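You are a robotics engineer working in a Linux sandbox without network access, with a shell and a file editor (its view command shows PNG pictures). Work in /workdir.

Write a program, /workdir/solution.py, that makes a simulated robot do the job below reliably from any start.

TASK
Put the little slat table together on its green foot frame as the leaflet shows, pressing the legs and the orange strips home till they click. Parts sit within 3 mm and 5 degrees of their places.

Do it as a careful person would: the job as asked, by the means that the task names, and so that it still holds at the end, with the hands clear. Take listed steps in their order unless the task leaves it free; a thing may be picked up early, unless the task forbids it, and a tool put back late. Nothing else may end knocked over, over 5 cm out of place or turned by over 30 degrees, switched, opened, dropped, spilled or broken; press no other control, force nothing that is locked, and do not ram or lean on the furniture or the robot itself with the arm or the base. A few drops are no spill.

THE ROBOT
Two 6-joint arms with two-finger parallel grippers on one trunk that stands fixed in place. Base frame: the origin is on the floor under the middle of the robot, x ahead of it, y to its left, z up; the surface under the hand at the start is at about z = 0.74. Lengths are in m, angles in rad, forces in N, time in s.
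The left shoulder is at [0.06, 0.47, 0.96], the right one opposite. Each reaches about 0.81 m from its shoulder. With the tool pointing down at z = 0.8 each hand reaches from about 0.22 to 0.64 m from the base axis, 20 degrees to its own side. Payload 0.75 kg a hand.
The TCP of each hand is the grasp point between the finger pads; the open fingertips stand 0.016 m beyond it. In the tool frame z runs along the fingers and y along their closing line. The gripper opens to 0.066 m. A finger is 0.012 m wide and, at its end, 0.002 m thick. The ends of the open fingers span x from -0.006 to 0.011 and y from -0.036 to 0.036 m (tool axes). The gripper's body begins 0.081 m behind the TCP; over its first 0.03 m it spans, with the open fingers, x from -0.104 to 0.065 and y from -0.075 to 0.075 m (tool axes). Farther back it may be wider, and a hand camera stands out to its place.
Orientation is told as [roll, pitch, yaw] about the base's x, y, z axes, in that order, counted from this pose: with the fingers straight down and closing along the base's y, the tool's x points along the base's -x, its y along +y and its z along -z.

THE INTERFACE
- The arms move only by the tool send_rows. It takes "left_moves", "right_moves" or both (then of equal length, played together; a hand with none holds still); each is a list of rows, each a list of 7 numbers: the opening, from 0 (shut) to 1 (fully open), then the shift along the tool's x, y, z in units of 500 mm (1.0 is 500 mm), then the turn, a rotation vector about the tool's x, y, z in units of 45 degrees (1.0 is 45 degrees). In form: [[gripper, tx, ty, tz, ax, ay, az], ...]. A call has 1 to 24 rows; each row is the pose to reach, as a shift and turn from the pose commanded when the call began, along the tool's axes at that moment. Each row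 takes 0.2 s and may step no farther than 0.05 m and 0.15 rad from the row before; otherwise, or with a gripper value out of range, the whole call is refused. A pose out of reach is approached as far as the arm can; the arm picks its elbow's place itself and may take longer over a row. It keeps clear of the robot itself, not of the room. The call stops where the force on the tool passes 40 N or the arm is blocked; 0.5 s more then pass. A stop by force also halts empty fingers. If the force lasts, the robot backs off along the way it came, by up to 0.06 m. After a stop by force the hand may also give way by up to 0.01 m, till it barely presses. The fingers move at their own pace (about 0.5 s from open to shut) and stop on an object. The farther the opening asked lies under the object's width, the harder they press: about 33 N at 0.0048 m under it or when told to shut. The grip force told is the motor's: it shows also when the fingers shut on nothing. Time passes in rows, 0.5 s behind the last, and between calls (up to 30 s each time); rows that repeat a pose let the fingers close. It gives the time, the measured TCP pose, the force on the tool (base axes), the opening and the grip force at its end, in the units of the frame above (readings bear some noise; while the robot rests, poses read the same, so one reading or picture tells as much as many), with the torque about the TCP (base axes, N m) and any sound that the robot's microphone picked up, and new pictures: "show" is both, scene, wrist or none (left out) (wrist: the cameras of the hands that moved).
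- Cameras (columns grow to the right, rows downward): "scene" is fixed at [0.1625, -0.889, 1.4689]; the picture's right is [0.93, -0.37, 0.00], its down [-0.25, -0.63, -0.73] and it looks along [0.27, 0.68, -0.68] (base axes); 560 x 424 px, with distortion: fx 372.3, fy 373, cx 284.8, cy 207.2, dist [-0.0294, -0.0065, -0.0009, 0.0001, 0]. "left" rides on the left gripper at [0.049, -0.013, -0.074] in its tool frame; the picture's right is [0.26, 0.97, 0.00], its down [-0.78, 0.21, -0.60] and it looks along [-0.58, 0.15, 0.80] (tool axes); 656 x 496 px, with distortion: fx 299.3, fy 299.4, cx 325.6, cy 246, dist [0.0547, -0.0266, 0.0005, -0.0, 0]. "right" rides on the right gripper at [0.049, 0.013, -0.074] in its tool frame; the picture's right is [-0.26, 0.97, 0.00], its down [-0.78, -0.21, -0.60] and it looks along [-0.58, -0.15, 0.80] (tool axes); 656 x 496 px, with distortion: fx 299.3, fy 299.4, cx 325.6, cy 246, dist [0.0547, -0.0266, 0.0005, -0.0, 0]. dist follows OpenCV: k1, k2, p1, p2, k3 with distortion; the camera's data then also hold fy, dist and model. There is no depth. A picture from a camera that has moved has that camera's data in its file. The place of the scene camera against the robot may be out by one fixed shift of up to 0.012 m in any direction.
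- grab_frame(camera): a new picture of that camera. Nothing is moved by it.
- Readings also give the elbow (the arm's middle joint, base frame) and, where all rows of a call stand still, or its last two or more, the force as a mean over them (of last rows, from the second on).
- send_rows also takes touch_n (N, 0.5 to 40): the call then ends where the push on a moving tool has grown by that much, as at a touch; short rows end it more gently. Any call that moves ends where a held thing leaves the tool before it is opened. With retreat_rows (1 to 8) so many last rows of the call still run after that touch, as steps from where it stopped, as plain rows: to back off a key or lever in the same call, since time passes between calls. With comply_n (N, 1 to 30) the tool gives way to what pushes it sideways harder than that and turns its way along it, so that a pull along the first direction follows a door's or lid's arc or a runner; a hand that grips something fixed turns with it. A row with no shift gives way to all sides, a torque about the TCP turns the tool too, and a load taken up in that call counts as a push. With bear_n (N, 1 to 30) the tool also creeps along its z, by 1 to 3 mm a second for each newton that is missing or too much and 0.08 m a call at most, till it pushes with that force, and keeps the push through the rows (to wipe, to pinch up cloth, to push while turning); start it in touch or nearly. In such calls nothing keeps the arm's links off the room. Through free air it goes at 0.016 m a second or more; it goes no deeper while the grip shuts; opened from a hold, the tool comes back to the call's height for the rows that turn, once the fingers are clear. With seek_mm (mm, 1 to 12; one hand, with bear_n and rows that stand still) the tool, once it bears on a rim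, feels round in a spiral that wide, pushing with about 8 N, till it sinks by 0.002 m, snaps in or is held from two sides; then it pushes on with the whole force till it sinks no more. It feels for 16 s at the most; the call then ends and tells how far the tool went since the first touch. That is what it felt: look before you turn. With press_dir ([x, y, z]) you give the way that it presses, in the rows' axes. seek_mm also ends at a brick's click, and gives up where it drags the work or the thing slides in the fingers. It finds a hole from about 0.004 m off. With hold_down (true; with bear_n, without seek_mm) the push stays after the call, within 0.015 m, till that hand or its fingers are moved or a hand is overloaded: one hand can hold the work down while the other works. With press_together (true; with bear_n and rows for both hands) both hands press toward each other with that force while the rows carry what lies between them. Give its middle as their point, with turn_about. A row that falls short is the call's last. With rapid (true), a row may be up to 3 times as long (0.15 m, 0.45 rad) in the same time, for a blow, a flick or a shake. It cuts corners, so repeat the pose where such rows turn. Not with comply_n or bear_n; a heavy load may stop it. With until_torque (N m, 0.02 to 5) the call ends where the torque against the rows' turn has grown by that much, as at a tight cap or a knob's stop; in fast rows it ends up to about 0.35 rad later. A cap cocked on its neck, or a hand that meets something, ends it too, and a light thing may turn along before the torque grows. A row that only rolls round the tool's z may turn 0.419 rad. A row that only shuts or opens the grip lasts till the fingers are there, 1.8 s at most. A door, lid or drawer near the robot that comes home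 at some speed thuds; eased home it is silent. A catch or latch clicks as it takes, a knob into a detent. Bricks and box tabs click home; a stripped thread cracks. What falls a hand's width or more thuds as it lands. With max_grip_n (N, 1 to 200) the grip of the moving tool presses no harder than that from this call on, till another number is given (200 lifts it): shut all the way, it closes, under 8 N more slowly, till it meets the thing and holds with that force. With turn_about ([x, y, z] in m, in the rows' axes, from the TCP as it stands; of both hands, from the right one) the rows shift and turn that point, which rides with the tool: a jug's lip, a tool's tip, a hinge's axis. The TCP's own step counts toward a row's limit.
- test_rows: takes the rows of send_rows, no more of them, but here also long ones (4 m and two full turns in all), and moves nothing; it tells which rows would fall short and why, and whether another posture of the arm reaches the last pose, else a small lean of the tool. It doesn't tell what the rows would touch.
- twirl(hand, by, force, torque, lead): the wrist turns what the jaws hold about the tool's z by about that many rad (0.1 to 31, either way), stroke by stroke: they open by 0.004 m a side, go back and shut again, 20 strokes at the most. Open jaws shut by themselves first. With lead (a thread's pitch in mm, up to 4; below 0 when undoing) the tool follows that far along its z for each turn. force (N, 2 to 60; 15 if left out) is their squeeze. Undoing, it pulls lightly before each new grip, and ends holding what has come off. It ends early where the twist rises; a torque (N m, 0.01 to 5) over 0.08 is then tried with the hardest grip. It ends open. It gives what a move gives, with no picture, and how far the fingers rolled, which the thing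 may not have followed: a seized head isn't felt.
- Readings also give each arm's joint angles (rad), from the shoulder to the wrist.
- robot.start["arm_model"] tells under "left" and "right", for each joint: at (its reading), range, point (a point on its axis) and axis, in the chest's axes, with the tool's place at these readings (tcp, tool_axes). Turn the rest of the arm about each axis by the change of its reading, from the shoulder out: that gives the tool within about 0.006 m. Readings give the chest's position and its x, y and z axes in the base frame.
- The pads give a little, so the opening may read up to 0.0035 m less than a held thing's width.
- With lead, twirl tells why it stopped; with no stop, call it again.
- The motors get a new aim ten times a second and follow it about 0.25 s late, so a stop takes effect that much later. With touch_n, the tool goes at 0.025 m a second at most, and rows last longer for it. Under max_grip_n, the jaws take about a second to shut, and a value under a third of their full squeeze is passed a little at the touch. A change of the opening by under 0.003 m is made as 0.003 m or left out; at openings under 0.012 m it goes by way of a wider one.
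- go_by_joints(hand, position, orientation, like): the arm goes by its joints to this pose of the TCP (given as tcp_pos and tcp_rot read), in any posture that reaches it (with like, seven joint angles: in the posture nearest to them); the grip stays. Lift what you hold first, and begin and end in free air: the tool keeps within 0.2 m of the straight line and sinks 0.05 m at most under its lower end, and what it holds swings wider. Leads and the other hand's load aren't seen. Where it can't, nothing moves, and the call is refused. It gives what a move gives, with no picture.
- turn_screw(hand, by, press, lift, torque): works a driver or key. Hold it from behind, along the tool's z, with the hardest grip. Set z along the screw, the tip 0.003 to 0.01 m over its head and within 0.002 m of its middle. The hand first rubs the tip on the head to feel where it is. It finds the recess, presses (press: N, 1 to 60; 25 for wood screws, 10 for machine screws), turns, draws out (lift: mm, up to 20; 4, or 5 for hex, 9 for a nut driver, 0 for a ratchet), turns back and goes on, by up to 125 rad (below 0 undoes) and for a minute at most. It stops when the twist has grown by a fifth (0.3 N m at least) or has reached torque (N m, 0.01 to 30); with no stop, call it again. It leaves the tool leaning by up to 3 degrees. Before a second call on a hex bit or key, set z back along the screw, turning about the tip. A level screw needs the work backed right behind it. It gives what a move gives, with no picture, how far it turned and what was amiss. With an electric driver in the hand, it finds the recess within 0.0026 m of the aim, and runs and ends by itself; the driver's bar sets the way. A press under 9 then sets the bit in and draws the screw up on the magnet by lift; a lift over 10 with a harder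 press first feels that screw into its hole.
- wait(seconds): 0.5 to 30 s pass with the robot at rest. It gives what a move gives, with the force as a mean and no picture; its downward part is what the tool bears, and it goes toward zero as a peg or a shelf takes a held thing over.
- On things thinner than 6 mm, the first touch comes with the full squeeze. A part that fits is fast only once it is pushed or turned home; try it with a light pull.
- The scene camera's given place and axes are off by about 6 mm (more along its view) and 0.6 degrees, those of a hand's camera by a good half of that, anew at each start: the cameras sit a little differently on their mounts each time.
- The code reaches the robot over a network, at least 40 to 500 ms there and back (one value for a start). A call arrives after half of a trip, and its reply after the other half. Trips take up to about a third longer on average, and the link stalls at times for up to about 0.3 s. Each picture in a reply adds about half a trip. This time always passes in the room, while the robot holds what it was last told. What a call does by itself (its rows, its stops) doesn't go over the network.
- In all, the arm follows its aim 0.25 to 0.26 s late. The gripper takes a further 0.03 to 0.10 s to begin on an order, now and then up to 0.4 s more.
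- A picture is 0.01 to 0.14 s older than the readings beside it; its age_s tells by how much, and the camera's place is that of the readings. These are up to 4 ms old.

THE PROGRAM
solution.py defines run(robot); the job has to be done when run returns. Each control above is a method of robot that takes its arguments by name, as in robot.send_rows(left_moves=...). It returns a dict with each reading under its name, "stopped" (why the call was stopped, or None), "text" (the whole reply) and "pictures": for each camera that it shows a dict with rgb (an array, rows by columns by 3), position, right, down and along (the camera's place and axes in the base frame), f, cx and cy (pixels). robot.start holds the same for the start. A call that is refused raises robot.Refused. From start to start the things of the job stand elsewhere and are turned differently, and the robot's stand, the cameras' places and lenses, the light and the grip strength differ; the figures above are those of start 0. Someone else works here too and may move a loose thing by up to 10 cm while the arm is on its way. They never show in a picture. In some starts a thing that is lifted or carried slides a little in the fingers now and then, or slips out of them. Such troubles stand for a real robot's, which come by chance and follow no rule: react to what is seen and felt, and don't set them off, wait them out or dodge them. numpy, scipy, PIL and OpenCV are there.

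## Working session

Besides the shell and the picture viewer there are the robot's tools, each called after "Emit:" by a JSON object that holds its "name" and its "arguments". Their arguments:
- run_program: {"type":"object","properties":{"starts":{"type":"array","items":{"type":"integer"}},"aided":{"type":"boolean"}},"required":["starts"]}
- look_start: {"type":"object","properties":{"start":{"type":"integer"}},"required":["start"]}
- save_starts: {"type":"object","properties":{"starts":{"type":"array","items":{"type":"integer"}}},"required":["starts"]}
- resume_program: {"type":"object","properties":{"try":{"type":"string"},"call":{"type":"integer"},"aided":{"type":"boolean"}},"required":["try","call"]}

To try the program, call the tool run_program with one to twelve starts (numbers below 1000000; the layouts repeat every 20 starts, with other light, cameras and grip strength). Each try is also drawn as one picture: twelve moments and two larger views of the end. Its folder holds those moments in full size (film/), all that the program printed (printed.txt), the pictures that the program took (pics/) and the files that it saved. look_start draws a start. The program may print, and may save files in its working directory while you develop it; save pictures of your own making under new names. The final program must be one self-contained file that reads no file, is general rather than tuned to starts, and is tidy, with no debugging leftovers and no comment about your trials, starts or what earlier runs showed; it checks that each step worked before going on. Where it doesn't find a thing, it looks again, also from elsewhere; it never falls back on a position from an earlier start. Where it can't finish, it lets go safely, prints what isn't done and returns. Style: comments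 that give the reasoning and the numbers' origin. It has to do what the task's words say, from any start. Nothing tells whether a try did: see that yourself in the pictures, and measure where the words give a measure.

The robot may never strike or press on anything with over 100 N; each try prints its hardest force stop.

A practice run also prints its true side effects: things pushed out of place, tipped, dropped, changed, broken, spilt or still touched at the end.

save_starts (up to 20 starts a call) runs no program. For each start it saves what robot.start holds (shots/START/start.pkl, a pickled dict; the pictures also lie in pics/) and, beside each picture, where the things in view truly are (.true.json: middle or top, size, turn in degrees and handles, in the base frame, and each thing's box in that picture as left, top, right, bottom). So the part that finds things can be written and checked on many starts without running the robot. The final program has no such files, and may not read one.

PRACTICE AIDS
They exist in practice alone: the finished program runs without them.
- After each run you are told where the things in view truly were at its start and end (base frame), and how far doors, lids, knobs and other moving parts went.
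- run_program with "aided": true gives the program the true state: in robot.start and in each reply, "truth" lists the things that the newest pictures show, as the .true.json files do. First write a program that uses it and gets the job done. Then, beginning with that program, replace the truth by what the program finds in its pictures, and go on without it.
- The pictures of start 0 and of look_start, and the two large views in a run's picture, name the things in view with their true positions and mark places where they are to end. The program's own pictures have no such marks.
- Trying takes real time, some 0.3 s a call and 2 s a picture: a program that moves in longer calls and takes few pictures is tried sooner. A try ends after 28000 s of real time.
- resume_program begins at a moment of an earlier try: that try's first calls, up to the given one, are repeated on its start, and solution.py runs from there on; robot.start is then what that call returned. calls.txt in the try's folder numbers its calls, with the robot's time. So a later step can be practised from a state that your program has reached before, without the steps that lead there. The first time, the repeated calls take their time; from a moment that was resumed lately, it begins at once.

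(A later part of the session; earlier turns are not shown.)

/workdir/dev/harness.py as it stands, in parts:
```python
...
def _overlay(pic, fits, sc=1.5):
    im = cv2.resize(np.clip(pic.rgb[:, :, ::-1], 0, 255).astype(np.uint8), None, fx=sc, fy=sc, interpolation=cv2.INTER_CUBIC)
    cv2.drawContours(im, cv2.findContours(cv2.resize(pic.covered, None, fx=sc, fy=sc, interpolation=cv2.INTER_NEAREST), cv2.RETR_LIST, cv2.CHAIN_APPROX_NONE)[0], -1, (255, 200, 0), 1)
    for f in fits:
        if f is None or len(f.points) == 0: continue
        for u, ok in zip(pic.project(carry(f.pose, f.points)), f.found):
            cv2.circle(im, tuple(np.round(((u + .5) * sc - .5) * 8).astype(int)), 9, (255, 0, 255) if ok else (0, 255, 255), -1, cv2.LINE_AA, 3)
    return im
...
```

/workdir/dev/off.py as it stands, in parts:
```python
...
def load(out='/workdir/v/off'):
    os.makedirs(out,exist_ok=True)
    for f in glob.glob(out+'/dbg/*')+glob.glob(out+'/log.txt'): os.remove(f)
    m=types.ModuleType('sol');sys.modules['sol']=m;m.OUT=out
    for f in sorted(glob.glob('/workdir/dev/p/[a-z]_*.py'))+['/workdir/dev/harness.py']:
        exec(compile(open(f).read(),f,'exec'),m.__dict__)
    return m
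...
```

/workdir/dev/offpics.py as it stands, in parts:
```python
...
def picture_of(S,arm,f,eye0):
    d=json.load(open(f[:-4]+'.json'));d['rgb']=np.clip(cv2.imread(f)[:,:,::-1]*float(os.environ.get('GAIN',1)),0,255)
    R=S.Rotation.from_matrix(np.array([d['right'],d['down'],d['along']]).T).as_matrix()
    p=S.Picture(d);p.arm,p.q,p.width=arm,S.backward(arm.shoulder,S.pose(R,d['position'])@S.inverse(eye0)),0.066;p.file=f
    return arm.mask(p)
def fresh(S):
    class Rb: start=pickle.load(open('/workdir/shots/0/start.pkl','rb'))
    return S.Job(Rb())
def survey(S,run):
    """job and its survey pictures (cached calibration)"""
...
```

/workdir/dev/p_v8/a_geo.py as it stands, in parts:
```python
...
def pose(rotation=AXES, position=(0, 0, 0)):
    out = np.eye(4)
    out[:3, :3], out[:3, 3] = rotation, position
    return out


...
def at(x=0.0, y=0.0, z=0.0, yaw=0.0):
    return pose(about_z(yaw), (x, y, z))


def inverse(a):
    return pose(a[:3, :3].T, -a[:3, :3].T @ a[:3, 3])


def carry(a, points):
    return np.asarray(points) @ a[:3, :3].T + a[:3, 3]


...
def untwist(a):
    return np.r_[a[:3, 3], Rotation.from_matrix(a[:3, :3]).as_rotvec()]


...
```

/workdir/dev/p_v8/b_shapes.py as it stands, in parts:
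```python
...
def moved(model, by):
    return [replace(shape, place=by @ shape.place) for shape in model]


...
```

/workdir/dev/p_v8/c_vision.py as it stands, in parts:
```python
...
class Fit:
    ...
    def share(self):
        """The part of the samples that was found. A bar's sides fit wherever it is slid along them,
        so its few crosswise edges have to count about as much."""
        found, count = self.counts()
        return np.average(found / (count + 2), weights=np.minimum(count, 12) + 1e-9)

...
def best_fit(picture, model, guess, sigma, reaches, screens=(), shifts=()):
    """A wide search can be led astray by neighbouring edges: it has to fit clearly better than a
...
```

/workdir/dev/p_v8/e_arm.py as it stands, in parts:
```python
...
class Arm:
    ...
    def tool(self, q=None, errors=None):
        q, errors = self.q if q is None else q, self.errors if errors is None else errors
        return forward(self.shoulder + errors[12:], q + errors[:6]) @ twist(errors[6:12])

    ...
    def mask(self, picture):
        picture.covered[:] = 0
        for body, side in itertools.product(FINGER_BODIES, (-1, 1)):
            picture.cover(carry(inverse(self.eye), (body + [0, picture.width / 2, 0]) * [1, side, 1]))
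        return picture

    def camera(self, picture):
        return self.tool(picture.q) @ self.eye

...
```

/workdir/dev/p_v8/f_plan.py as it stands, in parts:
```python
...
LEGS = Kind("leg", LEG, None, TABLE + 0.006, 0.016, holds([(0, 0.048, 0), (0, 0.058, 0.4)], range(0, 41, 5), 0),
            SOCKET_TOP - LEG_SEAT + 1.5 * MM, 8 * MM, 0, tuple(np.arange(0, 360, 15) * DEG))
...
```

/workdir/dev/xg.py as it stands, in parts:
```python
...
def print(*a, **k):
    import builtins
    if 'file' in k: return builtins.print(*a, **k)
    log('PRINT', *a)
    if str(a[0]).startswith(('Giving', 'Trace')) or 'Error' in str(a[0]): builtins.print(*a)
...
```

```bash
cd /workdir && cat dev/p/d_parts.py; cat dev/harness.py; sed -n 1,60p dev/p/g_job.py; cat dev/offpics.py; cat dev/t_sits2.py
```

```text
# ---------------------------------------------------------------- the kit
# Sizes as measured in close-up pictures. Each part's frame lies in the middle of its underside,
# with x along its length; the foot frame's x runs along its crossbar.

TABLE = 0.74
BAR_X, SOCKET_Y = 0.095, 0.068
PEGS = (np.arange(6) - 2.5) * 0.034
SOCKET_TOP = 0.034
LEG_BODY, SPIGOT = 0.090, 0.012
LEG_SEAT = 0.012
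RAIL_SEAT = LEG_SEAT + LEG_BODY
RAIL_BODY, PEG = 0.0146, 0.0134
SLAT_BODY = 0.008
REST_TOP = TABLE + 0.012

FRAME = [Box(at(), (2 * BAR_X, 0.022, 0.012), "green", 2 * MM)]
for _x in (-BAR_X, BAR_X):
    FRAME.append(Box(at(_x), (0.026, 0.200, 0.012), "green", 2 * MM))
    for _y in (-SOCKET_Y, SOCKET_Y):
        FRAME.append(Post(at(_x, _y, 0.012), 0.012, SOCKET_TOP - 0.012, "black"))
        FRAME.append(Ring(at(_x, _y, SOCKET_TOP), 0.0087, "hole"))
LEG = [Post(at(), 0.008, LEG_BODY, "metal"), Ring(at(z=LEG_BODY), 0.008, "bright"),
       Post(at(z=LEG_BODY), 0.005, SPIGOT, "black", (1.6 * MM, 3.3 * MM))]
RAIL = [Box(at(), (0.204, 0.022, RAIL_BODY), "green")]
RAIL += [Ring(at(x, 0, RAIL_BODY), 0.0058, "hole") for x in (-SOCKET_Y, SOCKET_Y)]
RAIL += [Post(at(x, 0, RAIL_BODY), 0.003, PEG, "", (1.2 * MM, 4 * MM)) for x in PEGS]
RAIL += [Ring(at(x, 0, RAIL_BODY + PEG), 0.0018, "bright") for x in PEGS]
STRIP = [Box(at(), (0.204, 0.018, 0.012), "orange")]
HOLDER = [Box(at(), (0.200, 0.055, 0.026), "pale")]
SLAT_REST = [Box(at(), (0.136, 0.290, 0.012))]  # as a whole; it is an open frame with two long bars
REST_BARS = [Box(at(x), (0.016, 0.290, 0.012)) for x in (-0.060, 0.060)]
HOLDER_HOLES = (-0.075, -0.025, 0.025, 0.075)


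def slat(cue):
    holes = [Ring(at(x, 0, SLAT_BODY), 0.0038, "hole") for x in (-BAR_X, BAR_X)]
    return [Box(at(), (0.240, 0.030, SLAT_BODY), cue), *holes]


# ---- development harness (not part of the final program)
import pickle, os, time, traceback
np.set_printoptions(precision=3, formatter={'float': lambda v: '%.1f' % v}, suppress=True, linewidth=200)
REC = []; NPIC = [0]; OUT = globals().get('OUT', '.'); QUIET = [False]
def _overlay(pic, fits, sc=1.5):
    im = cv2.resize(np.clip(pic.rgb[:, :, ::-1], 0, 255).astype(np.uint8), None, fx=sc, fy=sc, interpolation=cv2.INTER_CUBIC)
    cv2.drawContours(im, cv2.findContours(cv2.resize(pic.covered, None, fx=sc, fy=sc, interpolation=cv2.INTER_NEAREST), cv2.RETR_LIST, cv2.CHAIN_APPROX_NONE)[0], -1, (255, 200, 0), 1)
    for f in fits:
        if f is None or len(f.points) == 0: continue
        for u, ok in zip(pic.project(carry(f.pose, f.points)), f.found):
            cv2.circle(im, tuple(np.round(((u + .5) * sc - .5) * 8).astype(int)), 9, (255, 0, 255) if ok else (0, 255, 255), -1, cv2.LINE_AA, 3)
    return im
def log(*a, pic=None, top=None, fine=0):
    if fine == 2:
        with open(OUT + '/drive.pkl', 'ab') as f: pickle.dump(a, f)
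        return
    tag = ''
    if pic is not None or top is not None:
        NPIC[0] += 1; tag = f'[{NPIC[0]:03d}]'; os.makedirs(OUT + '/dbg', exist_ok=True)
        im = _overlay(pic[0], pic[1:]) if pic is not None else cv2.resize(np.clip(top.rgb[::-1, ::-1, ::-1], 0, 255).astype(np.uint8), None, fx=2, fy=2)
        cv2.imwrite(f'{OUT}/dbg/{NPIC[0]:03d}.jpg', im)
        if pic is not None:
            P = pic[0]
            with open(f'{OUT}/dbg/{NPIC[0]:03d}.pkl', 'wb') as f: pickle.dump(dict(what=a[:2], call=max(i for i, r in enumerate(REC) if r and r[0] == 'grab_frame'), covered=np.packbits(P.covered), camera=P.arm.camera(P), eye=P.arm.eye, width=P.width, poses=[x.pose for x in pic[1:]], args=[_plain(getattr(x, 'args', None)) for x in pic[1:]]), f)
    with open(OUT + '/log.txt', 'a') as f: print(f'#{len(REC)}', *a, tag, file=f)
class Recorder:
    """Records all replies; the first ones may come from an earlier record."""
    def __init__(self, robot, earlier=None, upto=0):
        self.robot, self.earlier, self.upto = robot, earlier, upto
        self.start = earlier['start'] if earlier else robot.start
        self.Refused = getattr(robot, 'Refused', Exception)
    def __getattr__(self, name):
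        def call(**kw):
            if self.earlier and len(REC) < self.upto:
                n, k, r = self.earlier['calls'][len(REC)]
                assert n == name, (len(REC), n, name)
            else:
                r = getattr(self.robot, name)(**kw)
            REC.append((name, kw, r))
            if r.get('stopped'): log('STOPPED', r['stopped'][:200])
            snd = [l for l in r['text'].split('\n') if 'sound' in l.lower() or 'heard' in l.lower()]
            if snd: log('SOUND', snd)
            return r
        return call
class _P(pickle.Pickler):
    def persistent_id(self, o):
        if isinstance(o, Recorder) or o is ROBOT[0]: return '@robot'
        for i, (_, seats) in enumerate(STEPS):
            for j, seat in enumerate(seats):
                if o is seat: return f'@seat {i} {j}'
        if isinstance(o, (type, Kind)) or callable(o):
            for k, v in globals().items():
                if v is o and k not in ('np', 'cv2'): return k
class _U(pickle.Unpickler):
    def persistent_load(self, k): return ROBOT[0] if k == '@robot' else STEPS[int(k.split()[1])][1][int(k.split()[2])] if k.startswith('@seat') else globals()[k]
ROBOT = [0]
def checkpoint(job):
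    os.makedirs(OUT + '/ck', exist_ok=True); log('CHECKPOINT')
    with open(f'{OUT}/ck/{len(REC)}.pkl', 'wb') as f: _P(f).dump(job)
def restore(run, call):
    """the job as it was at that call of an earlier try"""
    with open(f'/workdir/runs/{run}/ck/{call}.pkl', 'rb') as f: job = _U(f).load()
    REC.extend([None] * call); return job
def dev_run(robot, body):
    ROBOT[0] = rec = Recorder(robot); t = time.time()
    try: body(rec)
    except BaseException:
        log(traceback.format_exc()); print(traceback.format_exc()[-400:])
    log('END', round(time.time() - t))
    pickle.dump({'start': rec.start, 'calls': REC}, open('rec.pkl', 'wb'))
_fit_model = fit_model
def fit_model(picture, model, guess, sigma, reach, screens=()):
    fit = _fit_model(picture, model, guess, sigma, reach, screens); fit.args = (model, guess, sigma, reach, screens); return fit
def tr(arm, names, above=0.0):
    T = arm.reply.get('truth') or []
    for x in (T if isinstance(T, list) else T.get('things', [])):
        if any(n in x['name'] for n in names) and x['centre'][2] > above: log('   truth', x['name'], np.array(x['centre']) * 1000, x.get('yaw'))
def _plain(a):
    if a is None: return None
    f = lambda m: [(type(s).__name__, s.__dict__) for s in m]
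    return (f(a[0]), a[1], a[2], a[3], f(a[4]))
# ---------------------------------------------------------------- the job

WORK_X, WORK_Y = (0.13, 0.78), (-0.72, 0.68)  # what the arms can reach of the table
# The left hand's x, y, yaw and tilt for a first look round. Four pictures cover its side; two are spare.
SURVEY = ((0.28, 0.46, -15, -10), (0.50, 0.40, 0, 5), (0.40, 0.24, 0, 0), (0.28, 0.18, -15, -10),
          (0.30, 0.32, -45, -15), (0.32, 0.36, -30, -20))
# What to search for. Of things alike in colour the larger come first, as a smaller one fits inside them.
KIT = ((RAILS, 2), (PALE_SLATS, 4), (LEG_HOLDER, 1), (STRIPS, 2), (DARK_SLATS, 2))
# How far off a thing may be before a fit (m and rad): at first sight, once it is known to lie
# level, when it was seen a moment ago, between the fingers, and when it has been let go on its seat.
LOOSE = np.array([0.01] * 3 + [0.03] * 3)
LYING = np.array([4 * MM, 4 * MM, 1.2 * MM, 0.006, 0.006, 0.03])
JUST_SEEN = np.array([1.5 * MM, 1.5 * MM, 0.8 * MM, 0.004, 0.004, 0.007])
IN_HAND = np.array([2 * MM, 0.4 * MM, 1.2 * MM, 0.01, 0.03, 0.01])
LET_GO = np.array([2 * MM, 2 * MM, 4 * MM, 0.03, 0.04, 0.02])
# Where else to start a fit of a leg or a socket; each start catches what lies within 2.5 mm of it.
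ROUND_ABOUT = [(x * MM, y * MM, 0) for x in (-4.5, 0, 4.5) for y in (-4.5, 0, 4.5) if x or y]
UP_AND_DOWN = [(0, 0, z * MM) for z in range(-27, 10, 3) if z]
SLID = 0.025  # a bar that lies farther off along its length needs a new plan


def on_table(place):
    return at(*place[:2, 3], TABLE, heading(place))


def shows_underside(picture, thing):
    """Whether the face that is taken for the top is not: a strip's underside has a dark groove 7 mm
    wide, and a rail's is green where the pegs should be."""
    def colours(y, z):
        points = carry(seen, [(x, y, thing.kind.height + z) for x in PEGS])
        return np.where(picture.shows(points)[:, None], picture.colours(picture.project(points)[None])[0], np.nan)

    seen = inverse(picture.arm.camera(picture)) @ thing.place
    log("face", np.nanmedian(brightness(colours(0, 0)) - (brightness(colours(-0.0065, 0)) + brightness(colours(0.0065, 0))) / 2) * 100, np.nanmedian(green(colours(0, 4 * MM))) * 100)
    if thing.kind is STRIPS:
        beside = (brightness(colours(-6.5 * MM, 0)) + brightness(colours(6.5 * MM, 0))) / 2
        return np.nanmedian(beside - brightness(colours(0, 0))) > 0.15
    return thing.kind is RAILS and np.nanmedian(green(colours(0, 4 * MM))) > 0.6


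class Job:
    def __init__(self, robot):
        self.right, self.left = Arm(robot, "right"), Arm(robot, "left")
        self.arms = (self.right, self.left)
        self.at_work = list(self.arms)  # the arms that are not parked; one that holds a part comes first
        self.frame = Thing(FOOT)
        self.things = []  # what still lies about
        self.built = []   # (kind, seat) of what has been put on the frame
        self.sightings = []
        self.ground = self.site = None

    def other(self, arm):
        return self.left if arm is self.right else self.right

    def of_kind(self, kind):
        return [thing for thing in self.things if thing.kind is kind]

    def assembly(self):
        """The foot frame and what stands on it, in its frame."""
        return FRAME + [shape for kind, seat in self.built for shape in moved(kind.model, seat)]
"""the survey of a try, rebuilt from its saved pictures"""
from ev import *
def picture_of(S,arm,f,eye0):
    d=json.load(open(f[:-4]+'.json'));d['rgb']=np.clip(cv2.imread(f)[:,:,::-1]*float(os.environ.get('GAIN',1)),0,255)
    R=S.Rotation.from_matrix(np.array([d['right'],d['down'],d['along']]).T).as_matrix()
    p=S.Picture(d);p.arm,p.q,p.width=arm,S.backward(arm.shoulder,S.pose(R,d['position'])@S.inverse(eye0)),0.066;p.file=f
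    return arm.mask(p)
def fresh(S):
    class Rb: start=pickle.load(open('/workdir/shots/0/start.pkl','rb'))
    return S.Job(Rb())
def survey(S,run):
    """job and its survey pictures (cached calibration)"""
    job=fresh(S);eye0={a.side:a.eye for a in job.arms};cache=f'/workdir/v/survey/{run}.pkl';os.makedirs('/workdir/v/survey',exist_ok=True)
    files={s:sorted(glob.glob(f'/workdir/runs/{run}/pics/*_{s}.png'))[1:] for s in('left','right')}
    job.more=lambda side,a,b:[picture_of(S,getattr(job,side),f,eye0[side]) for f in files[side][a:b]]
    if os.path.exists(cache):
        c=pickle.load(open(cache,'rb'))
        for a in job.arms: a.eye,a.errors=c[a.side]
        job.frame.place=c['frame'];return job,[picture_of(S,getattr(job,s),f,eye0[s]) for s,f in c['files']]
    for a in job.arms:
        it=iter(files[a.side]);a.travel=lambda *x:None;a.picture=(lambda a,it:lambda:picture_of(S,a,next(it),eye0[a.side]))(a,it)
    pics=job.survey(job.right)+job.survey(job.left)
    pickle.dump({**{a.side:(a.eye,a.errors) for a in job.arms},'frame':job.frame.place,'files':[(p.arm.side,p.file) for p in pics]},open(cache,'wb'))
    return job,pics
RUNS=sorted(os.path.basename(d) for p in ('020_*','022_*','023_*','030_*') for d in glob.glob('/workdir/runs/'+p))
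import sys,re;sys.path.insert(0,'/workdir/dev')
from ev import *
S=load('/workdir/v/off'+sys.argv[1]);np.set_printoptions(precision=1,suppress=True,formatter=None)
mk=lambda m:[getattr(S,n)(**k) for n,k in m]
KIND={k.name:k for k in (S.RAILS,S.STRIPS,S.PALE_SLATS,S.DARK_SLATS)}
rng=np.random.default_rng(0);res={}
for run in sorted(d for p in ('020_*','022_*') for d in glob.glob('/workdir/runs/'+p))[int(sys.argv[1])::4]:
    R=pickle.load(open(run+'/rec.pkl','rb'))['calls'];prev=None
    for f in sorted(glob.glob(run+'/dbg/*.pkl')):
        d=pickle.load(open(f,'rb'))
        if d['what'][0]=='sits' and prev['what'][0]=='table':
            kind=KIND[d['what'][1]];p=list(R[d['call']][2]['pictures'].values())[0];pic=S.Picture(p)
            pic.covered=np.unpackbits(d['covered'])[:pic.covered.size].reshape(pic.covered.shape)
            model,guess,sigma,_,screens=prev['args'][0];model,screens=mk(model),mk(screens);C=d['camera']
            seat=S.inverse(prev['poses'][0])@d['args'][0][1]
            if abs(abs(seat[2,3])-.115)>.02: continue
            bad=S.inverse(C)@S.twist(np.r_[0,0,rng.choice([-1,1])*.007,0,0,0])@C@guess@S.twist(np.r_[rng.normal(size=2)*.002,0,rng.normal(size=2)*.01,0])
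            level=lambda g:S.inverse(C)@S.at(*(C@g)[:2,3],S.TABLE,S.heading(C@g))
            for name,g,sg,reaches in (('old',guess,1.5*S.JUST_SEEN,(4,12)),('level',level(guess),S.LYING,(4,12,24)),('old bad',bad,1.5*S.JUST_SEEN,(4,12)),('level bad',level(bad),S.LYING,(4,12,24))):
                b=S.best_fit(pic,model,g,sg,reaches,screens);place=b.pose@seat
                t=S.best_fit(pic,kind.model,place,S.LET_GO,(3,8,24),S.moved(model,S.inverse(seat)))
                off=np.abs(S.carry(S.inverse(place)@t.pose,kind.holes)-kind.holes).max(0)*1000
                res.setdefault((kind.name[-4:],name),[]).append([b.share()*100,*off])
        prev=d
pickle.dump(res,open(f'/tmp/sits{sys.argv[1]}.pkl','wb'))
```

```bash
cd /workdir && cat dev/p/e_arm.py
```

```text
# ---------------------------------------------------------------- the arms
# Link lengths and joint ranges are those of the robot's arm model; the ranges keep a little spare.

UPPER_ARM = np.array([0.05955, 0, 0.3])
FOREARM, HAND = 0.3, 0.1997
JOINT_LOW = np.array([-2.6, -1.5, 0.36, -2.6, 0.25, -2.98])
JOINT_HIGH = np.array([2.6, 1.17, 2.75, 2.6, 2.12, 2.98])
OPENING = 0.066
CRUISE = 0.94  # with the TCP this high, a carried part clears all that stands on the table by 2 cm
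FINGERS_DOWN = np.diag([-1.0, 1.0, -1.0])

# Measured by moving each joint to and fro in small steps, and by pressing on the table:
PLAY = np.array([5.5, 13.5, 8, 3.5, 2.5, 6.5]) * 1e-3  # half the band in which friction holds a joint, rad
SAG = np.array([0, 18, 7, 0, 1.5, 0]) * 1e-3           # middle of that band (reading less command), rad
SCATTER = np.array([1.3, 2.5, 4.0]) * 1e-3             # how unevenly the three big joints step, rad
STIFFNESS = np.array([150, 270, 200, 40, 60, 8.0])     # N m per rad

# How well a pose is to be met (m and rad, along the goal's axes).
ROUGHLY = np.array([3 * MM, 2 * MM, 3 * MM, 0.02, 0.02, 0.015])
CLOSELY = np.array([2 * MM, 1 * MM, 0.7 * MM, 0.008, 0.006, 0.008])

# The finger's outline as the hand's camera sees it: x, y (outward from its pad) and z in the tool
# frame, mm. Each edge is start, end and the direction out of the finger.
FINGER_EDGES = np.array([[[7.0, 0, 16.2], [0.0, 0, 16.2], [0, 0, 1]],
                         [[-2.1, 0.2, 14.4], [-16.4, 4.1, -25.4], [-1, 0, 0]],
                         [[8.7, 3.4, 14.0], [15.3, 17.0, -18.2], [1, 1, 0.5]]]) * MM
FINGER_BODIES = [np.array(corners) * MM for corners in (
    [[8.3, 0, 16.2], [8.3, 2.5, 16.2], [-1.5, 0, 16.2], [-1.5, 2.5, 16.2],
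     [21, 7, -45], [21, 29, -45], [-27, 7, -55], [-27, 30, -55]],
    [[x, y, z] for x, z in ((17, -27), (26, -38), (29, -46), (29, -56), (10, -56)) for y in (5.5, 27)],
    [[x, y, z] for x in (-30, 25) for y in (6, 30) for z in (-50, -80)])]
PAD = np.array([3.4, 0, 16.2]) * MM  # middle of the fingertips' end, tool frame


def forward(shoulder, q):
    upper = about_z(q[0]) @ about_y(q[1])
    fore = upper @ about_y(q[2])
    tool = fore @ about_z(q[3]) @ about_y(q[4]) @ about_z(q[5])
    return pose(tool, shoulder + upper @ UPPER_ARM + FOREARM * fore[:, 2] + HAND * tool[:, 2])


def backward(shoulder, tools):
    """Joint angles (elbow up) for one tool pose or an array of them. Beyond reach, the elbow's
    angle runs on below its range."""
    wrist = tools[..., :3, 3] - HAND * tools[..., :3, 2] - shoulder
    x, y, z = np.moveaxis(wrist, -1, 0)
    upper, crank = np.linalg.norm(UPPER_ARM), np.arctan2(UPPER_ARM[0], UPPER_ARM[2])
    cosine = (x * x + y * y + z * z - upper ** 2 - FOREARM ** 2) / (2 * upper * FOREARM)
    bend = np.arccos(np.clip(cosine, -1, 1))
    turn = np.arctan2(y, x)
    lean = np.arctan2(np.hypot(x, y), z) - np.arctan2(FOREARM * np.sin(bend), upper + FOREARM * np.cos(bend)) - crank
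    slope = lean + bend + crank
    fore = Rotation.from_euler("ZY", np.stack([turn, slope], -1).reshape(-1, 2)).as_matrix()
    hand = np.swapaxes(fore.reshape(tools.shape[:-2] + (3, 3)), -1, -2) @ tools[..., :3, :3]
    return np.stack([turn, lean, bend + crank - np.maximum(cosine - 1, 0), np.arctan2(hand[..., 1, 2], hand[..., 0, 2]),
                     np.arccos(np.clip(hand[..., 2, 2], -1, 1)), np.arctan2(hand[..., 2, 1], -hand[..., 2, 0])], -1)


def jacobian(function, q):
    here = function(q)
    return np.stack([gap(here, function(q + 1e-6 * unit)) / 1e-6 for unit in np.eye(len(q))], 1)


def tool_at(position, yaw=0.0, tilt=0.0):
    """Fingers down and closing across the heading `yaw`, then swung forward by `tilt`."""
    return pose(about_z(yaw) @ about_y(-tilt) @ FINGERS_DOWN, position)


def between(a, b, share):
    step = gap(a, b) * share
    return pose(twist(step)[:3, :3] @ a[:3, :3], a[:3, 3] + step[:3])


class Arm:
    """One arm with its camera. Poses given to it and by it are true ones, unless they are called aims."""

    def __init__(self, robot, side):
        self.robot, self.side = robot, side
        self.sign = 1 if side == "left" else -1
        self.shoulder = np.array([0.06, 0.47 * self.sign, 0.96])
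        # What the readings get wrong: six joint zeros, a twist of the tool, the shoulder's place.
        self.errors = np.zeros(15)
        # The hand's camera in the tool frame: as the robot states it, and as the fingers will show it to be.
        s = self.sign
        axes = np.array([[0.2562 * s, 0.9666, 0], [-0.7758, 0.2056 * s, -0.5966], [-0.5767, 0.1528 * s, 0.8025]])
        self.mount = self.eye = pose(Rotation.from_matrix(axes.T).as_matrix(), (0.0487, -0.0128 * s, -0.0738))
        self.sag, self.band = SAG.copy(), PLAY.copy()
        self.opening, self.snapped = OPENING, False
        self.read(robot.start)
        self.aim, self.aim_known = forward(self.shoulder, self.q - self.sag), False

    # -- what the arm knows of itself

    def read(self, reply):
        """The joint angles and the TCP are read with separate noise, so both are merged."""
        def reading(name):
            return np.array(reply[f"{self.side}_{name}"])

        self.reply = reply
        for sound in re.findall("snap|click|pop", str(reply.get("heard"))):
            self.snapped = sound != "pop"  # a catch pops when it lets go again
        q = reading("joint angles")[[0, 1, 3, 4, 5, 6]] * [-self.sign, 1, 1, -self.sign, 1, -self.sign]
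        tcp = pose(Rotation.from_euler("xyz", reading("tcp_rot")).as_matrix() @ FINGERS_DOWN, reading("tcp_pos"))
        weights = np.array([3.5] * 3 + [1] * 3)  # noise: 0.16 mm and 0.55 mrad, against 0.55 mrad a joint
        slopes = jacobian(lambda a: forward(self.shoulder, a), q) * weights[:, None]
        miss = gap(forward(self.shoulder, q), tcp) * weights
        self.q = q + np.linalg.solve(slopes.T @ slopes + np.eye(6), slopes.T @ miss)
        self.width = float(reading("gripper_width"))
        self.force = np.array(reply.get(f"{self.side}_mean force", reading("ft_force")))

    def tool(self, q=None, errors=None):
        q, errors = self.q if q is None else q, self.errors if errors is None else errors
        return forward(self.shoulder + errors[12:], q + errors[:6]) @ twist(errors[6:12])

    def joints_for(self, tools):
        return backward(self.shoulder + self.errors[12:], tools @ inverse(twist(self.errors[6:12]))) - self.errors[:6]

    def spare(self, tools):
        """How far, in rad, the tightest joint is from the end of its range."""
        q = self.joints_for(tools)
        return np.minimum(q - JOINT_LOW, JOINT_HIGH - q).min(-1)

    # -- seeing

    def picture(self):
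        """A picture comes without readings. If its camera is not where the last ones put it (by three
        times their noise), the hand has moved since, as when a part slips down its pegs late."""
        for _ in range(3):
            reply = self.robot.grab_frame(camera=self.side)
            self.read({**self.reply, "heard": None, **reply})
            data = reply["pictures"][self.side]
            camera = pose(np.transpose([data["right"], data["down"], data["along"]]), data["position"])
            if (np.abs(gap(forward(self.shoulder, self.q) @ self.mount, camera)) < [1.5 * MM] * 3 + [0.005] * 3).all():
                break
            log("DRIFT", gap(forward(self.shoulder, self.q) @ self.mount, camera) * 1000)
            self.call("wait", seconds=0.5)
        picture = Picture(data)
        picture.arm, picture.q, picture.width = self, self.q, self.width
        return self.mask(picture)

    def mask(self, picture):
        picture.covered[:] = 0
        for body, side in itertools.product(FINGER_BODIES, (-1, 1)):
            picture.cover(carry(inverse(self.eye), (body + [0, picture.width / 2, 0]) * [1, side, 1]))
        return picture

    def camera(self, picture):
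        return self.tool(picture.q) @ self.eye

    def viewpoint(self, point, yaw, tilt, distance, ahead=20 * DEG):
        """The tool pose that shows the point `ahead` of the fingers' direction. Up to about
        24 degrees the picture is free of the fingers."""
        seen = self.eye[:3, 3] * [1, 0, 1] + distance * np.array([-np.sin(ahead), 0, np.cos(ahead)])
        return tool_at(point, yaw, tilt) @ at(*-seen)

    def bearing(self, point):
        return np.arctan2(point[1] - self.shoulder[1], point[0] - self.shoulder[0])

    def find_eye(self, pictures):
        """The camera sits some millimetres off its stated place; the fingers' outline shows where.
        Tells whether it did."""
        columns = [[], [], []]
        for (start, end, out), side in itertools.product(FINGER_EDGES, (-1, 1)):
            points = np.linspace(start, end, 10 if start[2] == end[2] else 30) + [0, pictures[0].width / 2, 0]
            for column, item in zip(columns, (points, (end - start) * 20, out / MM)):
                column.append(np.broadcast_to(item, points.shape) * [1, side, 1])
        edges = [np.vstack(column) for column in columns]
        edges += [np.full(len(edges[0]), "finger"), np.ones(len(edges[0]))]
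        # Only the fingers are dark in all pictures, so the brightest of each pixel shows them clean.
        merged = copy(pictures[0])
        merged.rgb, merged.covered = np.max([picture.rgb for picture in pictures], axis=0), 0 * merged.covered
        fit = max((fit_edges(merged, lambda eye: edges, inverse(self.eye), [4 * MM] * 3 + [0.006] * 3, reach)
                   for reach in (40, 64)), key=Fit.share)
        if fit.share() < 0.8:
            return False
        self.eye = inverse(fit.pose)
        for picture in pictures:
            self.mask(picture)
        return True

    # -- moving

    def call(self, control, **arguments):
        try:
            self.read(getattr(self.robot, control)(**arguments))
        except self.robot.Refused as refusal:
            raise Trouble(f"the robot refused a move: {refusal}") from refusal

    def play(self, aims):
        """Sends aims as rows. Returns why the robot stopped, if it did."""
        for first in range(0, len(aims), 24):
            batch = aims[first:first + 24]
            scale = np.array([0.5] * 3 + [np.pi / 4] * 3)
            rows = [[self.opening / OPENING, *map(float, untwist(inverse(self.aim) @ aim) / scale)] for aim in batch]
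            self.call("send_rows", **{f"{self.side}_moves": rows}, show="none")
            self.aim = batch[-1]
            if self.reply["stopped"] or "out of reach" in self.reply["text"]:
                # The robot has put its aim about where the tool is, without telling exactly where.
                self.aim, self.aim_known = forward(self.shoulder, self.q), False
                return self.reply["stopped"] or "out of reach"
        return None

    def learn_aim(self):
        """Makes the robot's aim known again by giving it outright. Only for free air."""
        turn = Rotation.from_matrix(self.aim[:3, :3] @ FINGERS_DOWN).as_euler("xyz")
        self.call("go_by_joints", hand=self.side, position=self.aim[:3, 3].tolist(), orientation=turn.tolist(),
                  like=list(self.reply[f"{self.side}_joint angles"]))
        self.aim_known = not self.reply["stopped"]

    def command(self, goals, pace):
        """Goes through joint commands in rows of at most `pace` m and 0.13 rad."""
        previous, aims = backward(self.shoulder, self.aim), []
        for goal in goals:
            fine = [forward(self.shoulder, q) for q in np.linspace(previous, goal, 9)]
            size = np.array([untwist(inverse(a) @ b) for a, b in zip(fine, fine[1:])]) * 8
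            count = int(np.ceil(max(np.linalg.norm(size[:, :3], axis=1).max() / pace,
                                    np.linalg.norm(size[:, 3:], axis=1).max() / 0.13, 1)))
            aims += [forward(self.shoulder, q) for q in np.linspace(previous, goal, count + 1)[1:]]
            previous = goal
        return self.play(aims)

    def drive(self, waypoints, pace=0.03, free=True):
        """Goes through joint angles, as they will read. Each command leads by the band of friction on
        the side toward which the joint moves. A move through free air teaches band and sag."""
        ways = np.tanh(np.diff([self.q, *waypoints], axis=0) / 0.0015)
        stop = self.command(waypoints - self.sag + self.band * ways, pace)
        log("  drive", self.side, len(waypoints), self.q, (self.q - backward(self.shoulder, self.aim)) * 1000, ways[-1], fine=2)
        if stop:
            raise Trouble(f"the {self.side} arm stopped: {stop}")
        if free:
            error = np.clip(self.q - waypoints[-1], -0.012, 0.012) * np.abs(ways[-1]) * [1, 1, 1, 0.5, 0.5, 0.7]
            self.sag += 0.35 * error
            self.band = np.clip(self.band - 0.2 * error * ways[-1], 0.4 * PLAY, 2 * PLAY)

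    def press(self, point, forces):
        """Presses straight down at a point of the tool's frame, harder and harder till something
        snaps. Aiming deeper would not do: the soft joints would push as much sideways. So each
        joint's command leads by just the torque that the force takes of it."""
        start = self.q
        leads = -jacobian(lambda q: self.tool(q) @ at(*point), start)[2] / STIFFNESS
        for force in forces:
            if self.force[2] > 34:  # at 40 N the robot would stop
                break
            caught = self.snapped  # after the snap, one more push seats the part fully
            stop = self.command([start - self.sag + force * leads + self.band * np.tanh(force * leads / 0.01)], 0.012)
            log("push", force, gap(self.tool(start), self.tool())[:3] * 1000, self.force)
            if stop or caught:
                break
        self.drive([self.q], 0.003, free=False)

    def line(self, start, goal, pace=0.03):
        size = gap(start, goal)
        count = int(np.ceil(max(np.linalg.norm(size[:3]) / (0.95 * pace), np.linalg.norm(size[3:]) / 0.12, 1)))
        tools = np.array([between(start, goal, k / count) for k in range(1, count + 1)])
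        # High up and far out the arm cannot hold the tool upright: it is drawn in toward the shoulder.
        for tool in tools:
            inward = (self.shoulder - tool[:3, 3]) * [1, 1, 0]
            for _ in range(40):
                if self.joints_for(tool)[2] > JOINT_LOW[2] - 0.02:
                    break
                tool[:3, 3] += 2 * MM * inward / np.linalg.norm(inward)
        return list(self.joints_for(tools))

    def glide(self, *goals, pace=0.03, free=True):
        """Straight lines through the goals."""
        stations = [self.tool(), *goals]
        self.drive([q for a, b in zip(stations, goals) for q in self.line(a, b, pace)], pace, free)

    def travel(self, goal, held=None):
        """Up to cruising height, across by the joints, and down to the goal. What is held stays level."""
        def raised(tool):
            hanging = 0 if held is None else 0.17 * abs((tool @ held)[2, 0])  # of a slanting bar's far end
            return at(z=max(0, CRUISE + hanging - tool[2, 3])) @ tool

        if not self.aim_known:
            self.glide(raised(self.tool()))
            self.learn_aim()
        up = self.line(self.tool(), raised(self.tool()))
        down = self.line(goal, raised(goal))[::-1] + [self.joints_for(goal)]
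        across = []
        for q in np.linspace(up[-1], down[0], 2 + int(np.abs(down[0] - up[-1]).max() / 0.3))[1:-1]:
            middle = self.tool(q)
            if held is not None and self.joints_for(levelled(middle @ held) @ inverse(held))[4] < JOINT_HIGH[4]:
                middle = levelled(middle @ held) @ inverse(held)
            across.append(self.line(middle, raised(middle))[-1])
        self.drive(up + across + down)

    def grip(self, opening):
        self.opening = float(np.clip(opening, 0, OPENING))
        self.play([self.aim])

    def holds(self, width):
        """The pads give, so the opening reads about 1 mm under the width."""
        return abs(self.width - width + 1 * MM) < 3 * MM

    def miss(self, goal, held=np.eye(4)):
        """How far the goal lies from the frame `held` (given in the tool's), along the goal's axes."""
        return along_axes(goal) @ gap(self.tool() @ held, goal)

    def nudge(self, goal, held, tolerance, free=True):
        """One small step toward the goal. The big joints step unevenly, so each is left held by its
        friction unless moving it promises to do better than the wrist alone can."""
        slopes = along_axes(goal) @ jacobian(lambda q: self.tool(q) @ held, self.q) / tolerance[:, None]
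        miss = self.miss(goal, held) / tolerance
        choices = []
        for big in itertools.product((False, True), repeat=3):
            moving = np.array(big + (True,) * 3)
            step = np.zeros(6)
            step[moving] = np.linalg.lstsq(slopes[:, moving], miss, rcond=None)[0]
            spread = ((slopes[:, :3] * SCATTER * big) ** 2).sum()
            choices.append((((miss - slopes @ step) ** 2).sum() + spread, moving, step))
        _, moving, step = min(choices, key=lambda choice: choice[0])
        wanted = self.q + step / max(1, np.abs(step).max() / 0.08)
        self.drive([wanted], 0.01, free)
        log("  nudge", moving[:3] * 1, "step", step * 1000, "err", (self.q - wanted) * 1000, "miss", self.miss(goal, held) * 1000, fine=1)

    def settle(self, goal, tolerance, held=np.eye(4), tries=8):
        """Nudges, in free air, till the miss is within the tolerance (m and rad, along the goal's axes)."""
        if self.spare(goal @ inverse(held)) < -0.02:
            raise Trouble(f"the {self.side} arm does not reach that far")
        for _ in range(tries):
            if (np.abs(self.miss(goal, held)) < tolerance).all():
                return
            self.nudge(goal, held, tolerance)
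            if self.force[2] > 20:  # friction alone shows as up to 15 N
                raise Trouble(f"the {self.side} hand has met something")


def calibrate(arms, sightings):
    """Adjusts the arms' errors and the things' places to sightings (arm, picture, fit, thing).
    The things lie level at known heights."""
    pictures = list(dict.fromkeys(picture for _, picture, _, _ in sightings))
    things = list(dict.fromkeys(thing for *_, thing in sightings))
    # Unknowns and their spreads. Joint zeros are off by a few degrees, the tool and the shoulder by
    # millimetres, each picture has a small error of its own, and a thing may be anywhere.
    of_arm = [0.015] * 3 + [0.04] * 3 + [1.5 * MM] * 3 + [0.004] * 3 + [8 * MM, 3 * MM, 2 * MM]
    spreads = [(arm, of_arm) for arm in arms]
    spreads += [(picture, [0.3 * MM] * 3 + [0.002] * 3) for picture in pictures]
    spreads += [(thing, [1.0] * 3) for thing in things]
    ends = np.cumsum([len(spread) for _, spread in spreads])
    columns = {key: slice(end - len(spread), end) for (key, spread), end in zip(spreads, ends)}
    prior = np.concatenate([spread for _, spread in spreads]) ** -2
    floor = np.diag([0.3 * MM, 0.3 * MM, 1 * MM, 0.02, 0.006, 0.002]) ** 2  # what the models' errors leave of a fit

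    slopes, roots = np.zeros((len(sightings), 6, ends[-1])), []
    for slope, (arm, picture, fit, thing) in zip(slopes, sightings):
        by_errors = jacobian(lambda errors: arm.tool(picture.q, errors) @ arm.eye @ fit.pose, arm.errors)
        slope[:, columns[arm]] = along_axes(thing.place) @ by_errors
        slope[:, columns[picture]] = slope[:, columns[arm]][:, 6:12]
        slope[:, columns[thing]] = -np.eye(6)[:, [0, 1, 5]]
        roots.append(np.linalg.cholesky(np.linalg.inv(np.linalg.inv(fit.information + np.eye(6)) + floor)).T)
    slopes, trust = roots @ slopes, np.ones(len(sightings))
    for _ in range(6):
        misses = np.array([root @ untwist(inverse(thing.place) @ arm.camera(picture) @ fit.pose)
                           for root, (arm, picture, fit, thing) in zip(roots, sightings)])
        weighted, pull = (slopes * trust[:, None, None]).reshape(-1, ends[-1]), np.zeros(ends[-1])
        pull[:15 * len(arms)] = np.concatenate([arm.errors for arm in arms])
        step = -np.linalg.solve(weighted.T @ slopes.reshape(-1, ends[-1]) + np.diag(prior),
                                weighted.T @ misses.ravel() + prior * pull)
        for arm in arms:
            arm.errors = arm.errors + step[columns[arm]]
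        for thing in things:
            x, y, yaw = step[columns[thing]]
            thing.place = thing.place @ at(x, y, 0, yaw)
        off = np.linalg.norm(misses + slopes @ step, axis=1)
        trust = 1 / (1 + (off / 3) ** 2)  # a sighting over three standard deviations off counts little
```

```bash
cd /workdir && cat dev/ev.py | head -40; grep -n "def take" -A62 dev/p/g_job.py; grep -n "^LEGS\|^FOOT\|^STEPS" -A4 dev/p/*.py | head -50
```

```text
import sys;sys.path.insert(0,'/workdir/dev')
from off import *
NAME={'rail':'pegged rail','strip':'keeper strip','holder':'leg holder','frame':'foot frame','leg':'table leg'}
def true_places(S,s):
    T=truth(s);out={}
    for x in T:
        yaw=x['yaw']+(90 if x['name'] in('pegged rail','keeper strip') else 0)
        out.setdefault(x['name'],[]).append(S.at(x['centre'][0],x['centre'][1],x['centre'][2]-x['size'][2]/2,yaw*S.DEG))
    L=out['table leg'];c=np.mean([p[:3,3] for p in L],0);out['leg holder']=[S.at(c[0],c[1],0.74,S.heading(L[0]))]
    return out
def err(S,tp,name,place):
    c=tp[NAME.get(name,name)];t=min(c,key=lambda p:np.linalg.norm(p[:2,3]-place[:2,3]))
    return (place[:2,3]-t[:2,3])*1000,((S.heading(place)-S.heading(t))/S.DEG+90)%180-90,t
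296:    def take(self, arm, thing, hold, turn):
297-        """Picks the thing up."""
298-        kind, thing.place = thing.kind, thing.place @ at(yaw=turn)
299-        self.clear_for(arm)
300-        arm.opening = kind.width + 2 * MARGIN
301-        self.grasp(arm, thing, hold)
302-        # Straight up, except that a part under an overhang is first drawn out.
303-        start, shift = arm.tool(), way_out(kind, thing.place, moved(self.assembly(), self.frame.place))
304-        arm.glide(at(z=0.03) @ start, pace=0.012)
305-        if shift[:3, 3].any():
306-            arm.glide(at(z=0.04) @ shift @ start)
307-
308-    def release(self, arm, thing, rise):
309-        """Opens a little, so as not to push the neighbours, and rises."""
310-        arm.grip(thing.kind.width + (2 * MARGIN if thing.kind in (FOOT, LEGS) else 4 * MM))
311-        thing.held = None
312-        arm.glide(at(z=rise) @ arm.tool())
313-
314-    def lay_down(self, arm, thing, place):
315-        def goal(above):
316-            return at(z=above) @ place @ inverse(thing.held)
317-
318-        if thing.kind is LEGS:
319-            # A leg stands only in the holder, whose holes are as narrow as a socket.
320-            holder, = self.of_kind(LEG_HOLDER)
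321-            local, top = inverse(holder.place) @ place, HOLDER[0].size[2]
322-            taken = [(inverse(holder.place) @ leg.place)[0, 3] for leg in self.of_kind(LEGS) if leg is not thing]
323-            x = min(HOLDER_HOLES, key=lambda x: abs(x - local[0, 3]) + sum(abs(x - other) < 0.02 for other in taken))
324-            self.engage(arm, thing, holder, [*HOLDER, Ring(at(x, 0, top), 0.0087, "hole")],
325-                        at(x, 0, top - SOCKET_TOP + LEG_SEAT, heading(local)))
326-            place = holder.place @ at(x, 0, LEGS.level - TABLE, heading(local))
327-        else:
328-            arm.travel(way_out(thing.kind, place, moved(self.assembly(), self.frame.place)) @ goal(0.03), thing.held)
329-            self.look_in_hand(arm.picture(), thing, (4, 12, 32))
330-            arm.glide(goal(0.025), goal(0.01))
331-            arm.settle(at(z=0.006) @ place, ROUGHLY, thing.held)
332-        arm.glide(goal(-1 * MM), pace=0.005, free=False)
333-        log("laid", arm.miss(place, thing.held) * 1000)
334-        lies = arm.tool() @ thing.held
335-        thing.place = at(*lies[:2, 3], place[2, 3], heading(lies))
336-        self.release(arm, thing, 0.03)
337-
338-    def choose_hold(self, things, place, on_top=False):
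339-        """The best way to carry one of the things to the place: arm, thing, hold, and the part's turn
340-        at either end. On top of the table nothing stands in the hand's way."""
341-        best = (DETOUR if on_top else np.inf, None)
342-        for arm, thing in itertools.product(self.arms, things):
343-            kind, around = thing.kind, self.obstacles(thing)
344-            picking = hold_costs(arm, kind, thing.place, around if thing.place[2, 3] < TABLE + RAIL_SEAT - 0.01 else [])
345-            placing = hold_costs(arm, kind, place, [] if on_top else around)
346-            costs = carry_costs(kind, picking, placing) + (arm not in self.at_work) / 2
347-            k = costs.argmin()
348-            way = (arm, thing, kind.holds[k][0], kind.turns[picking[k].argmin()], kind.turns[placing[k].argmin()])
349-            best = min(best, (costs[k], way), key=lambda choice: choice[0])
350-        log("HOLD", things[0].kind.name, round(best[0], 1), *((best[1][0].side, untwist(best[1][2] @ inverse(pose(FINGERS_DOWN)))[[0, 4]] * 1000) if best[1] else ()))
351-        return best[1]
352-
353-    def choose_spot(self, thing, kind, picking):
354-        site = self.frame.place if self.built else self.site
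355-        later = others(self.things, [thing]) + moved(FINISHED, site)
356-        seats = site @ np.array(dict(STEPS)[kind])
357-        return choose_spot(self.arms, kind, picking, seats, self.obstacles(thing), later, self.ground)
358-
dev/p/f_plan.py:60:FOOT_HOLDS = holds([(0, 2.5 * MM, 0), (-0.02, 2.5 * MM, 0.7), (-0.04, 2.5 * MM, 2)], TILTS, TIP)
dev/p/f_plan.py:61:FOOT = Kind("foot frame", FRAME, green, TABLE, 0.022, FOOT_HOLDS)
dev/p/f_plan.py-62-# A leg's shiny foot is not seen but reckoned from its top, so it is expected to touch 1.5 mm early.
dev/p/f_plan.py:63:LEGS = Kind("leg", LEG, None, TABLE + 0.006, 0.016, holds([(0, 0.048, 0), (0, 0.058, 0.4)], range(0, 41, 5), 0),
dev/p/f_plan.py-64-            SOCKET_TOP - LEG_SEAT + 1.5 * MM, 8 * MM, 0, tuple(np.arange(0, 360, 15) * DEG))
dev/p/f_plan.py-65-RAILS = Kind("rail", RAIL, green, TABLE, 0.022, bar_holds(-0.050, -0.034, 3 * MM), SPIGOT, 8 * MM, SOCKET_Y)
dev/p/f_plan.py-66-STRIPS = Kind("strip", STRIP, warm, TABLE, 0.018, bar_holds(-0.060, -0.050, 3 * MM), PEG - SLAT_BODY, 4 * MM, PEGS[-1])
dev/p/f_plan.py-67-PALE_SLATS = Kind("pale slat", slat("pale"), warm, REST_TOP, 0.030, SLAT_HOLDS, PEG, 7 * MM, BAR_X)
--
dev/p/f_plan.py:90:STEPS = [(LEGS, [at(x, y, LEG_SEAT) for x in (-BAR_X, BAR_X) for y in (-SOCKET_Y, SOCKET_Y)]),
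dev/p/f_plan.py-91-         (RAILS, [at(x, 0, RAIL_SEAT, np.pi / 2) for x in (-BAR_X, BAR_X)]),
dev/p/f_plan.py-92-         (DARK_SLATS, [at(0, y, RAIL_SEAT + RAIL_BODY) for y in PEGS[[0, -1]]]),
dev/p/f_plan.py-93-         (PALE_SLATS, [at(0, y, RAIL_SEAT + RAIL_BODY) for y in PEGS[1:-1]]),
dev/p/f_plan.py-94-         (STRIPS, [at(x, 0, RAIL_SEAT + RAIL_BODY + SLAT_BODY, np.pi / 2) for x in (-BAR_X, BAR_X)])]
```

```bash
cd /workdir && cat dev/off.py | head -30; cat > dev/t_927.py <<'E'
import sys;sys.path.insert(0,'/workdir/dev')
from offpics import *
S=load('/workdir/v/off0');np.set_printoptions(precision=1,suppress=True,formatter=None)
run='051_start927'
job,pics=survey(S,run);arm=job.right;eye0=fresh(S).right.eye
print('eye shift',S.untwist(S.inverse(eye0)@arm.eye)*1000,'errors',arm.errors*1000)
F=S.at(.388,-.108,S.TABLE,np.arctan2(-.155,.109))
ims=[]
for n in map(int,sys.argv[1:]):
    p=picture_of(S,arm,f'/workdir/runs/{run}/pics/{n:03d}_right.png',eye0);p.width=0.015;arm.mask(p)
    C=arm.camera(p);T=arm.tool(p.q)
    # leg: upright, under the tool
    best=None
    for hold,c in S.LEGS.holds:
        held=S.inverse(hold)
        tilt=np.degrees(np.arccos((T@held)[2,2]))
        if tilt<4:
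            pivot=S.at(*S.carry(S.inverse(held),S.PAD-[0,0,.003]))
            f=S.best_fit(p,S.moved(S.LEG,S.inverse(pivot)),S.inverse(arm.eye)@held@pivot,S.IN_HAND,(3,10,32),shifts=S.UP_AND_DOWN)
            if best is None or f.share()>best[0].share(): best=(f,C@f.pose@S.inverse(pivot),held)
    f,leg,held=best
    b=S.best_fit(p,S.FRAME,S.inverse(C)@F,S.LYING,(8,24),S.moved(S.LEG,S.inverse(F)@leg),S.ROUND_ABOUT)
    G=C@b.pose
    print(n,'leg share %.2f'%f.share(),'in frame',S.untwist(S.inverse(G)@leg)[:5]*1000,(S.inverse(G)@leg)[:3,2]*1000,'frame share %.2f'%b.share(),b.found.sum(),S.untwist(S.inverse(F)@G)*1000)
    ims.append(cv2.resize(S._overlay(p,[f,b],2)[0:760,300:1000],None,fx=.7,fy=.7,interpolation=cv2.INTER_AREA))
cv2.imwrite('/workdir/v/m.png',np.hstack(ims[:3]))
E
python dev/t_927.py 163 166 180 183 185 196 199 201 213
```

```text
"""offline helpers: load all parts + harness as a module, replay a record"""
import sys,types,glob,pickle,os,json
import numpy as np,cv2
def load(out='/workdir/v/off'):
    os.makedirs(out,exist_ok=True)
    for f in glob.glob(out+'/dbg/*')+glob.glob(out+'/log.txt'): os.remove(f)
    m=types.ModuleType('sol');sys.modules['sol']=m;m.OUT=out
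    for f in sorted(glob.glob('/workdir/dev/p/[a-z]_*.py'))+['/workdir/dev/harness.py']:
        exec(compile(open(f).read(),f,'exec'),m.__dict__)
    return m
def replay(S,run,upto=10**9):
    S.REC.clear()
    rec=pickle.load(open(f'/workdir/runs/{run}/rec.pkl','rb'))
    return S.Recorder(None,rec,min(upto,len(rec['calls'])))
def truth(s):
    allt={}
    for c in ['scene','left','right']:
        for x in json.load(open(f'/workdir/shots/{s%20}/pics/000_{c}.true.json'))['things']:
            allt[(x['name'],tuple(x['centre']))]=x
    return list(allt.values())
def tile(ims,cols,out):
    ims=list(ims)
    while len(ims)%cols: ims.append(ims[0]*0)
    cv2.imwrite(out,np.vstack([np.hstack(ims[i:i+cols]) for i in range(0,len(ims),cols)]))
eye shift [ 1.8  3.7  7.  -6.5  0.9  3.2] errors [ -4.1  -6.7   9.  -22.9 -27.7 -46.1  -0.1  -0.2  -0.8  -0.4   0.7  -0.5  -5.4  -0.7   0.6]
163 leg share 0.77 in frame [92.9 45.4 60.  12.6 -4.3] [  6.1 -10.  999.9] frame share 0.49 22 [ 5.2  7.8 -0.  -0.1  0.4 -3.8]
166 leg share 0.77 in frame [96.4 54.  41.5 -4.4 -9.4] [  -8.2   -4.  1000. ] frame share 0.28 11 [ 5.3 -0.8 -0.  -0.   0.1 -5.4]
180 leg share 0.78 in frame [95.4 60.2 36.6 -9.  -4.2] [  -8.4    2.1 1000. ] frame share 0.24 12 [ 5.4 -4.4  0.   0.  -0.  -8.4]
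183 leg share 0.77 in frame [ 95.9  55.3  36.2  10.2 -33.3] [-11.5 -28.2 999.5] frame share 0.25 11 [ 5.  -0.2  0.1  0.  -0.  -5. ]
185 leg share 0.76 in frame [ 95.1  54.3  42.1  17.5 -23. ] [ -0.7 -25.2 999.7] frame share 0.24 10 [  4.8  -3.7  -0.   -0.1   0.2 -14. ]
196 leg share 0.76 in frame [100.5  58.   36.3  -9.5  -3.9] [  -8.6    2.6 1000. ] frame share 0.17 5 [ 1.  -0.5  0.   0.1 -0.1 -4.7]
199 leg share 0.77 in frame [ 96.1  57.7  36.3 -21.9   6.1] [-11.5  16.1 999.8] frame share 0.19 10 [ 5.1 -0.1 -0.  -0.   0.2 -9.6]
201 leg share 0.77 in frame [95.7 60.7 41.3 -2.5 -5. ] [  -4.5   -2.  1000. ] frame share 0.29 13 [ 5.5 -4.9 -0.1 -0.   0.  -4.8]
213 leg share 0.77 in frame [ 96.5  60.9  36.1 -38.4  20.3] [-14.9  34.9 999.3] frame share 0.24 12 [ 5.1  0.3  0.1  0.  -0.  -9.5]
```

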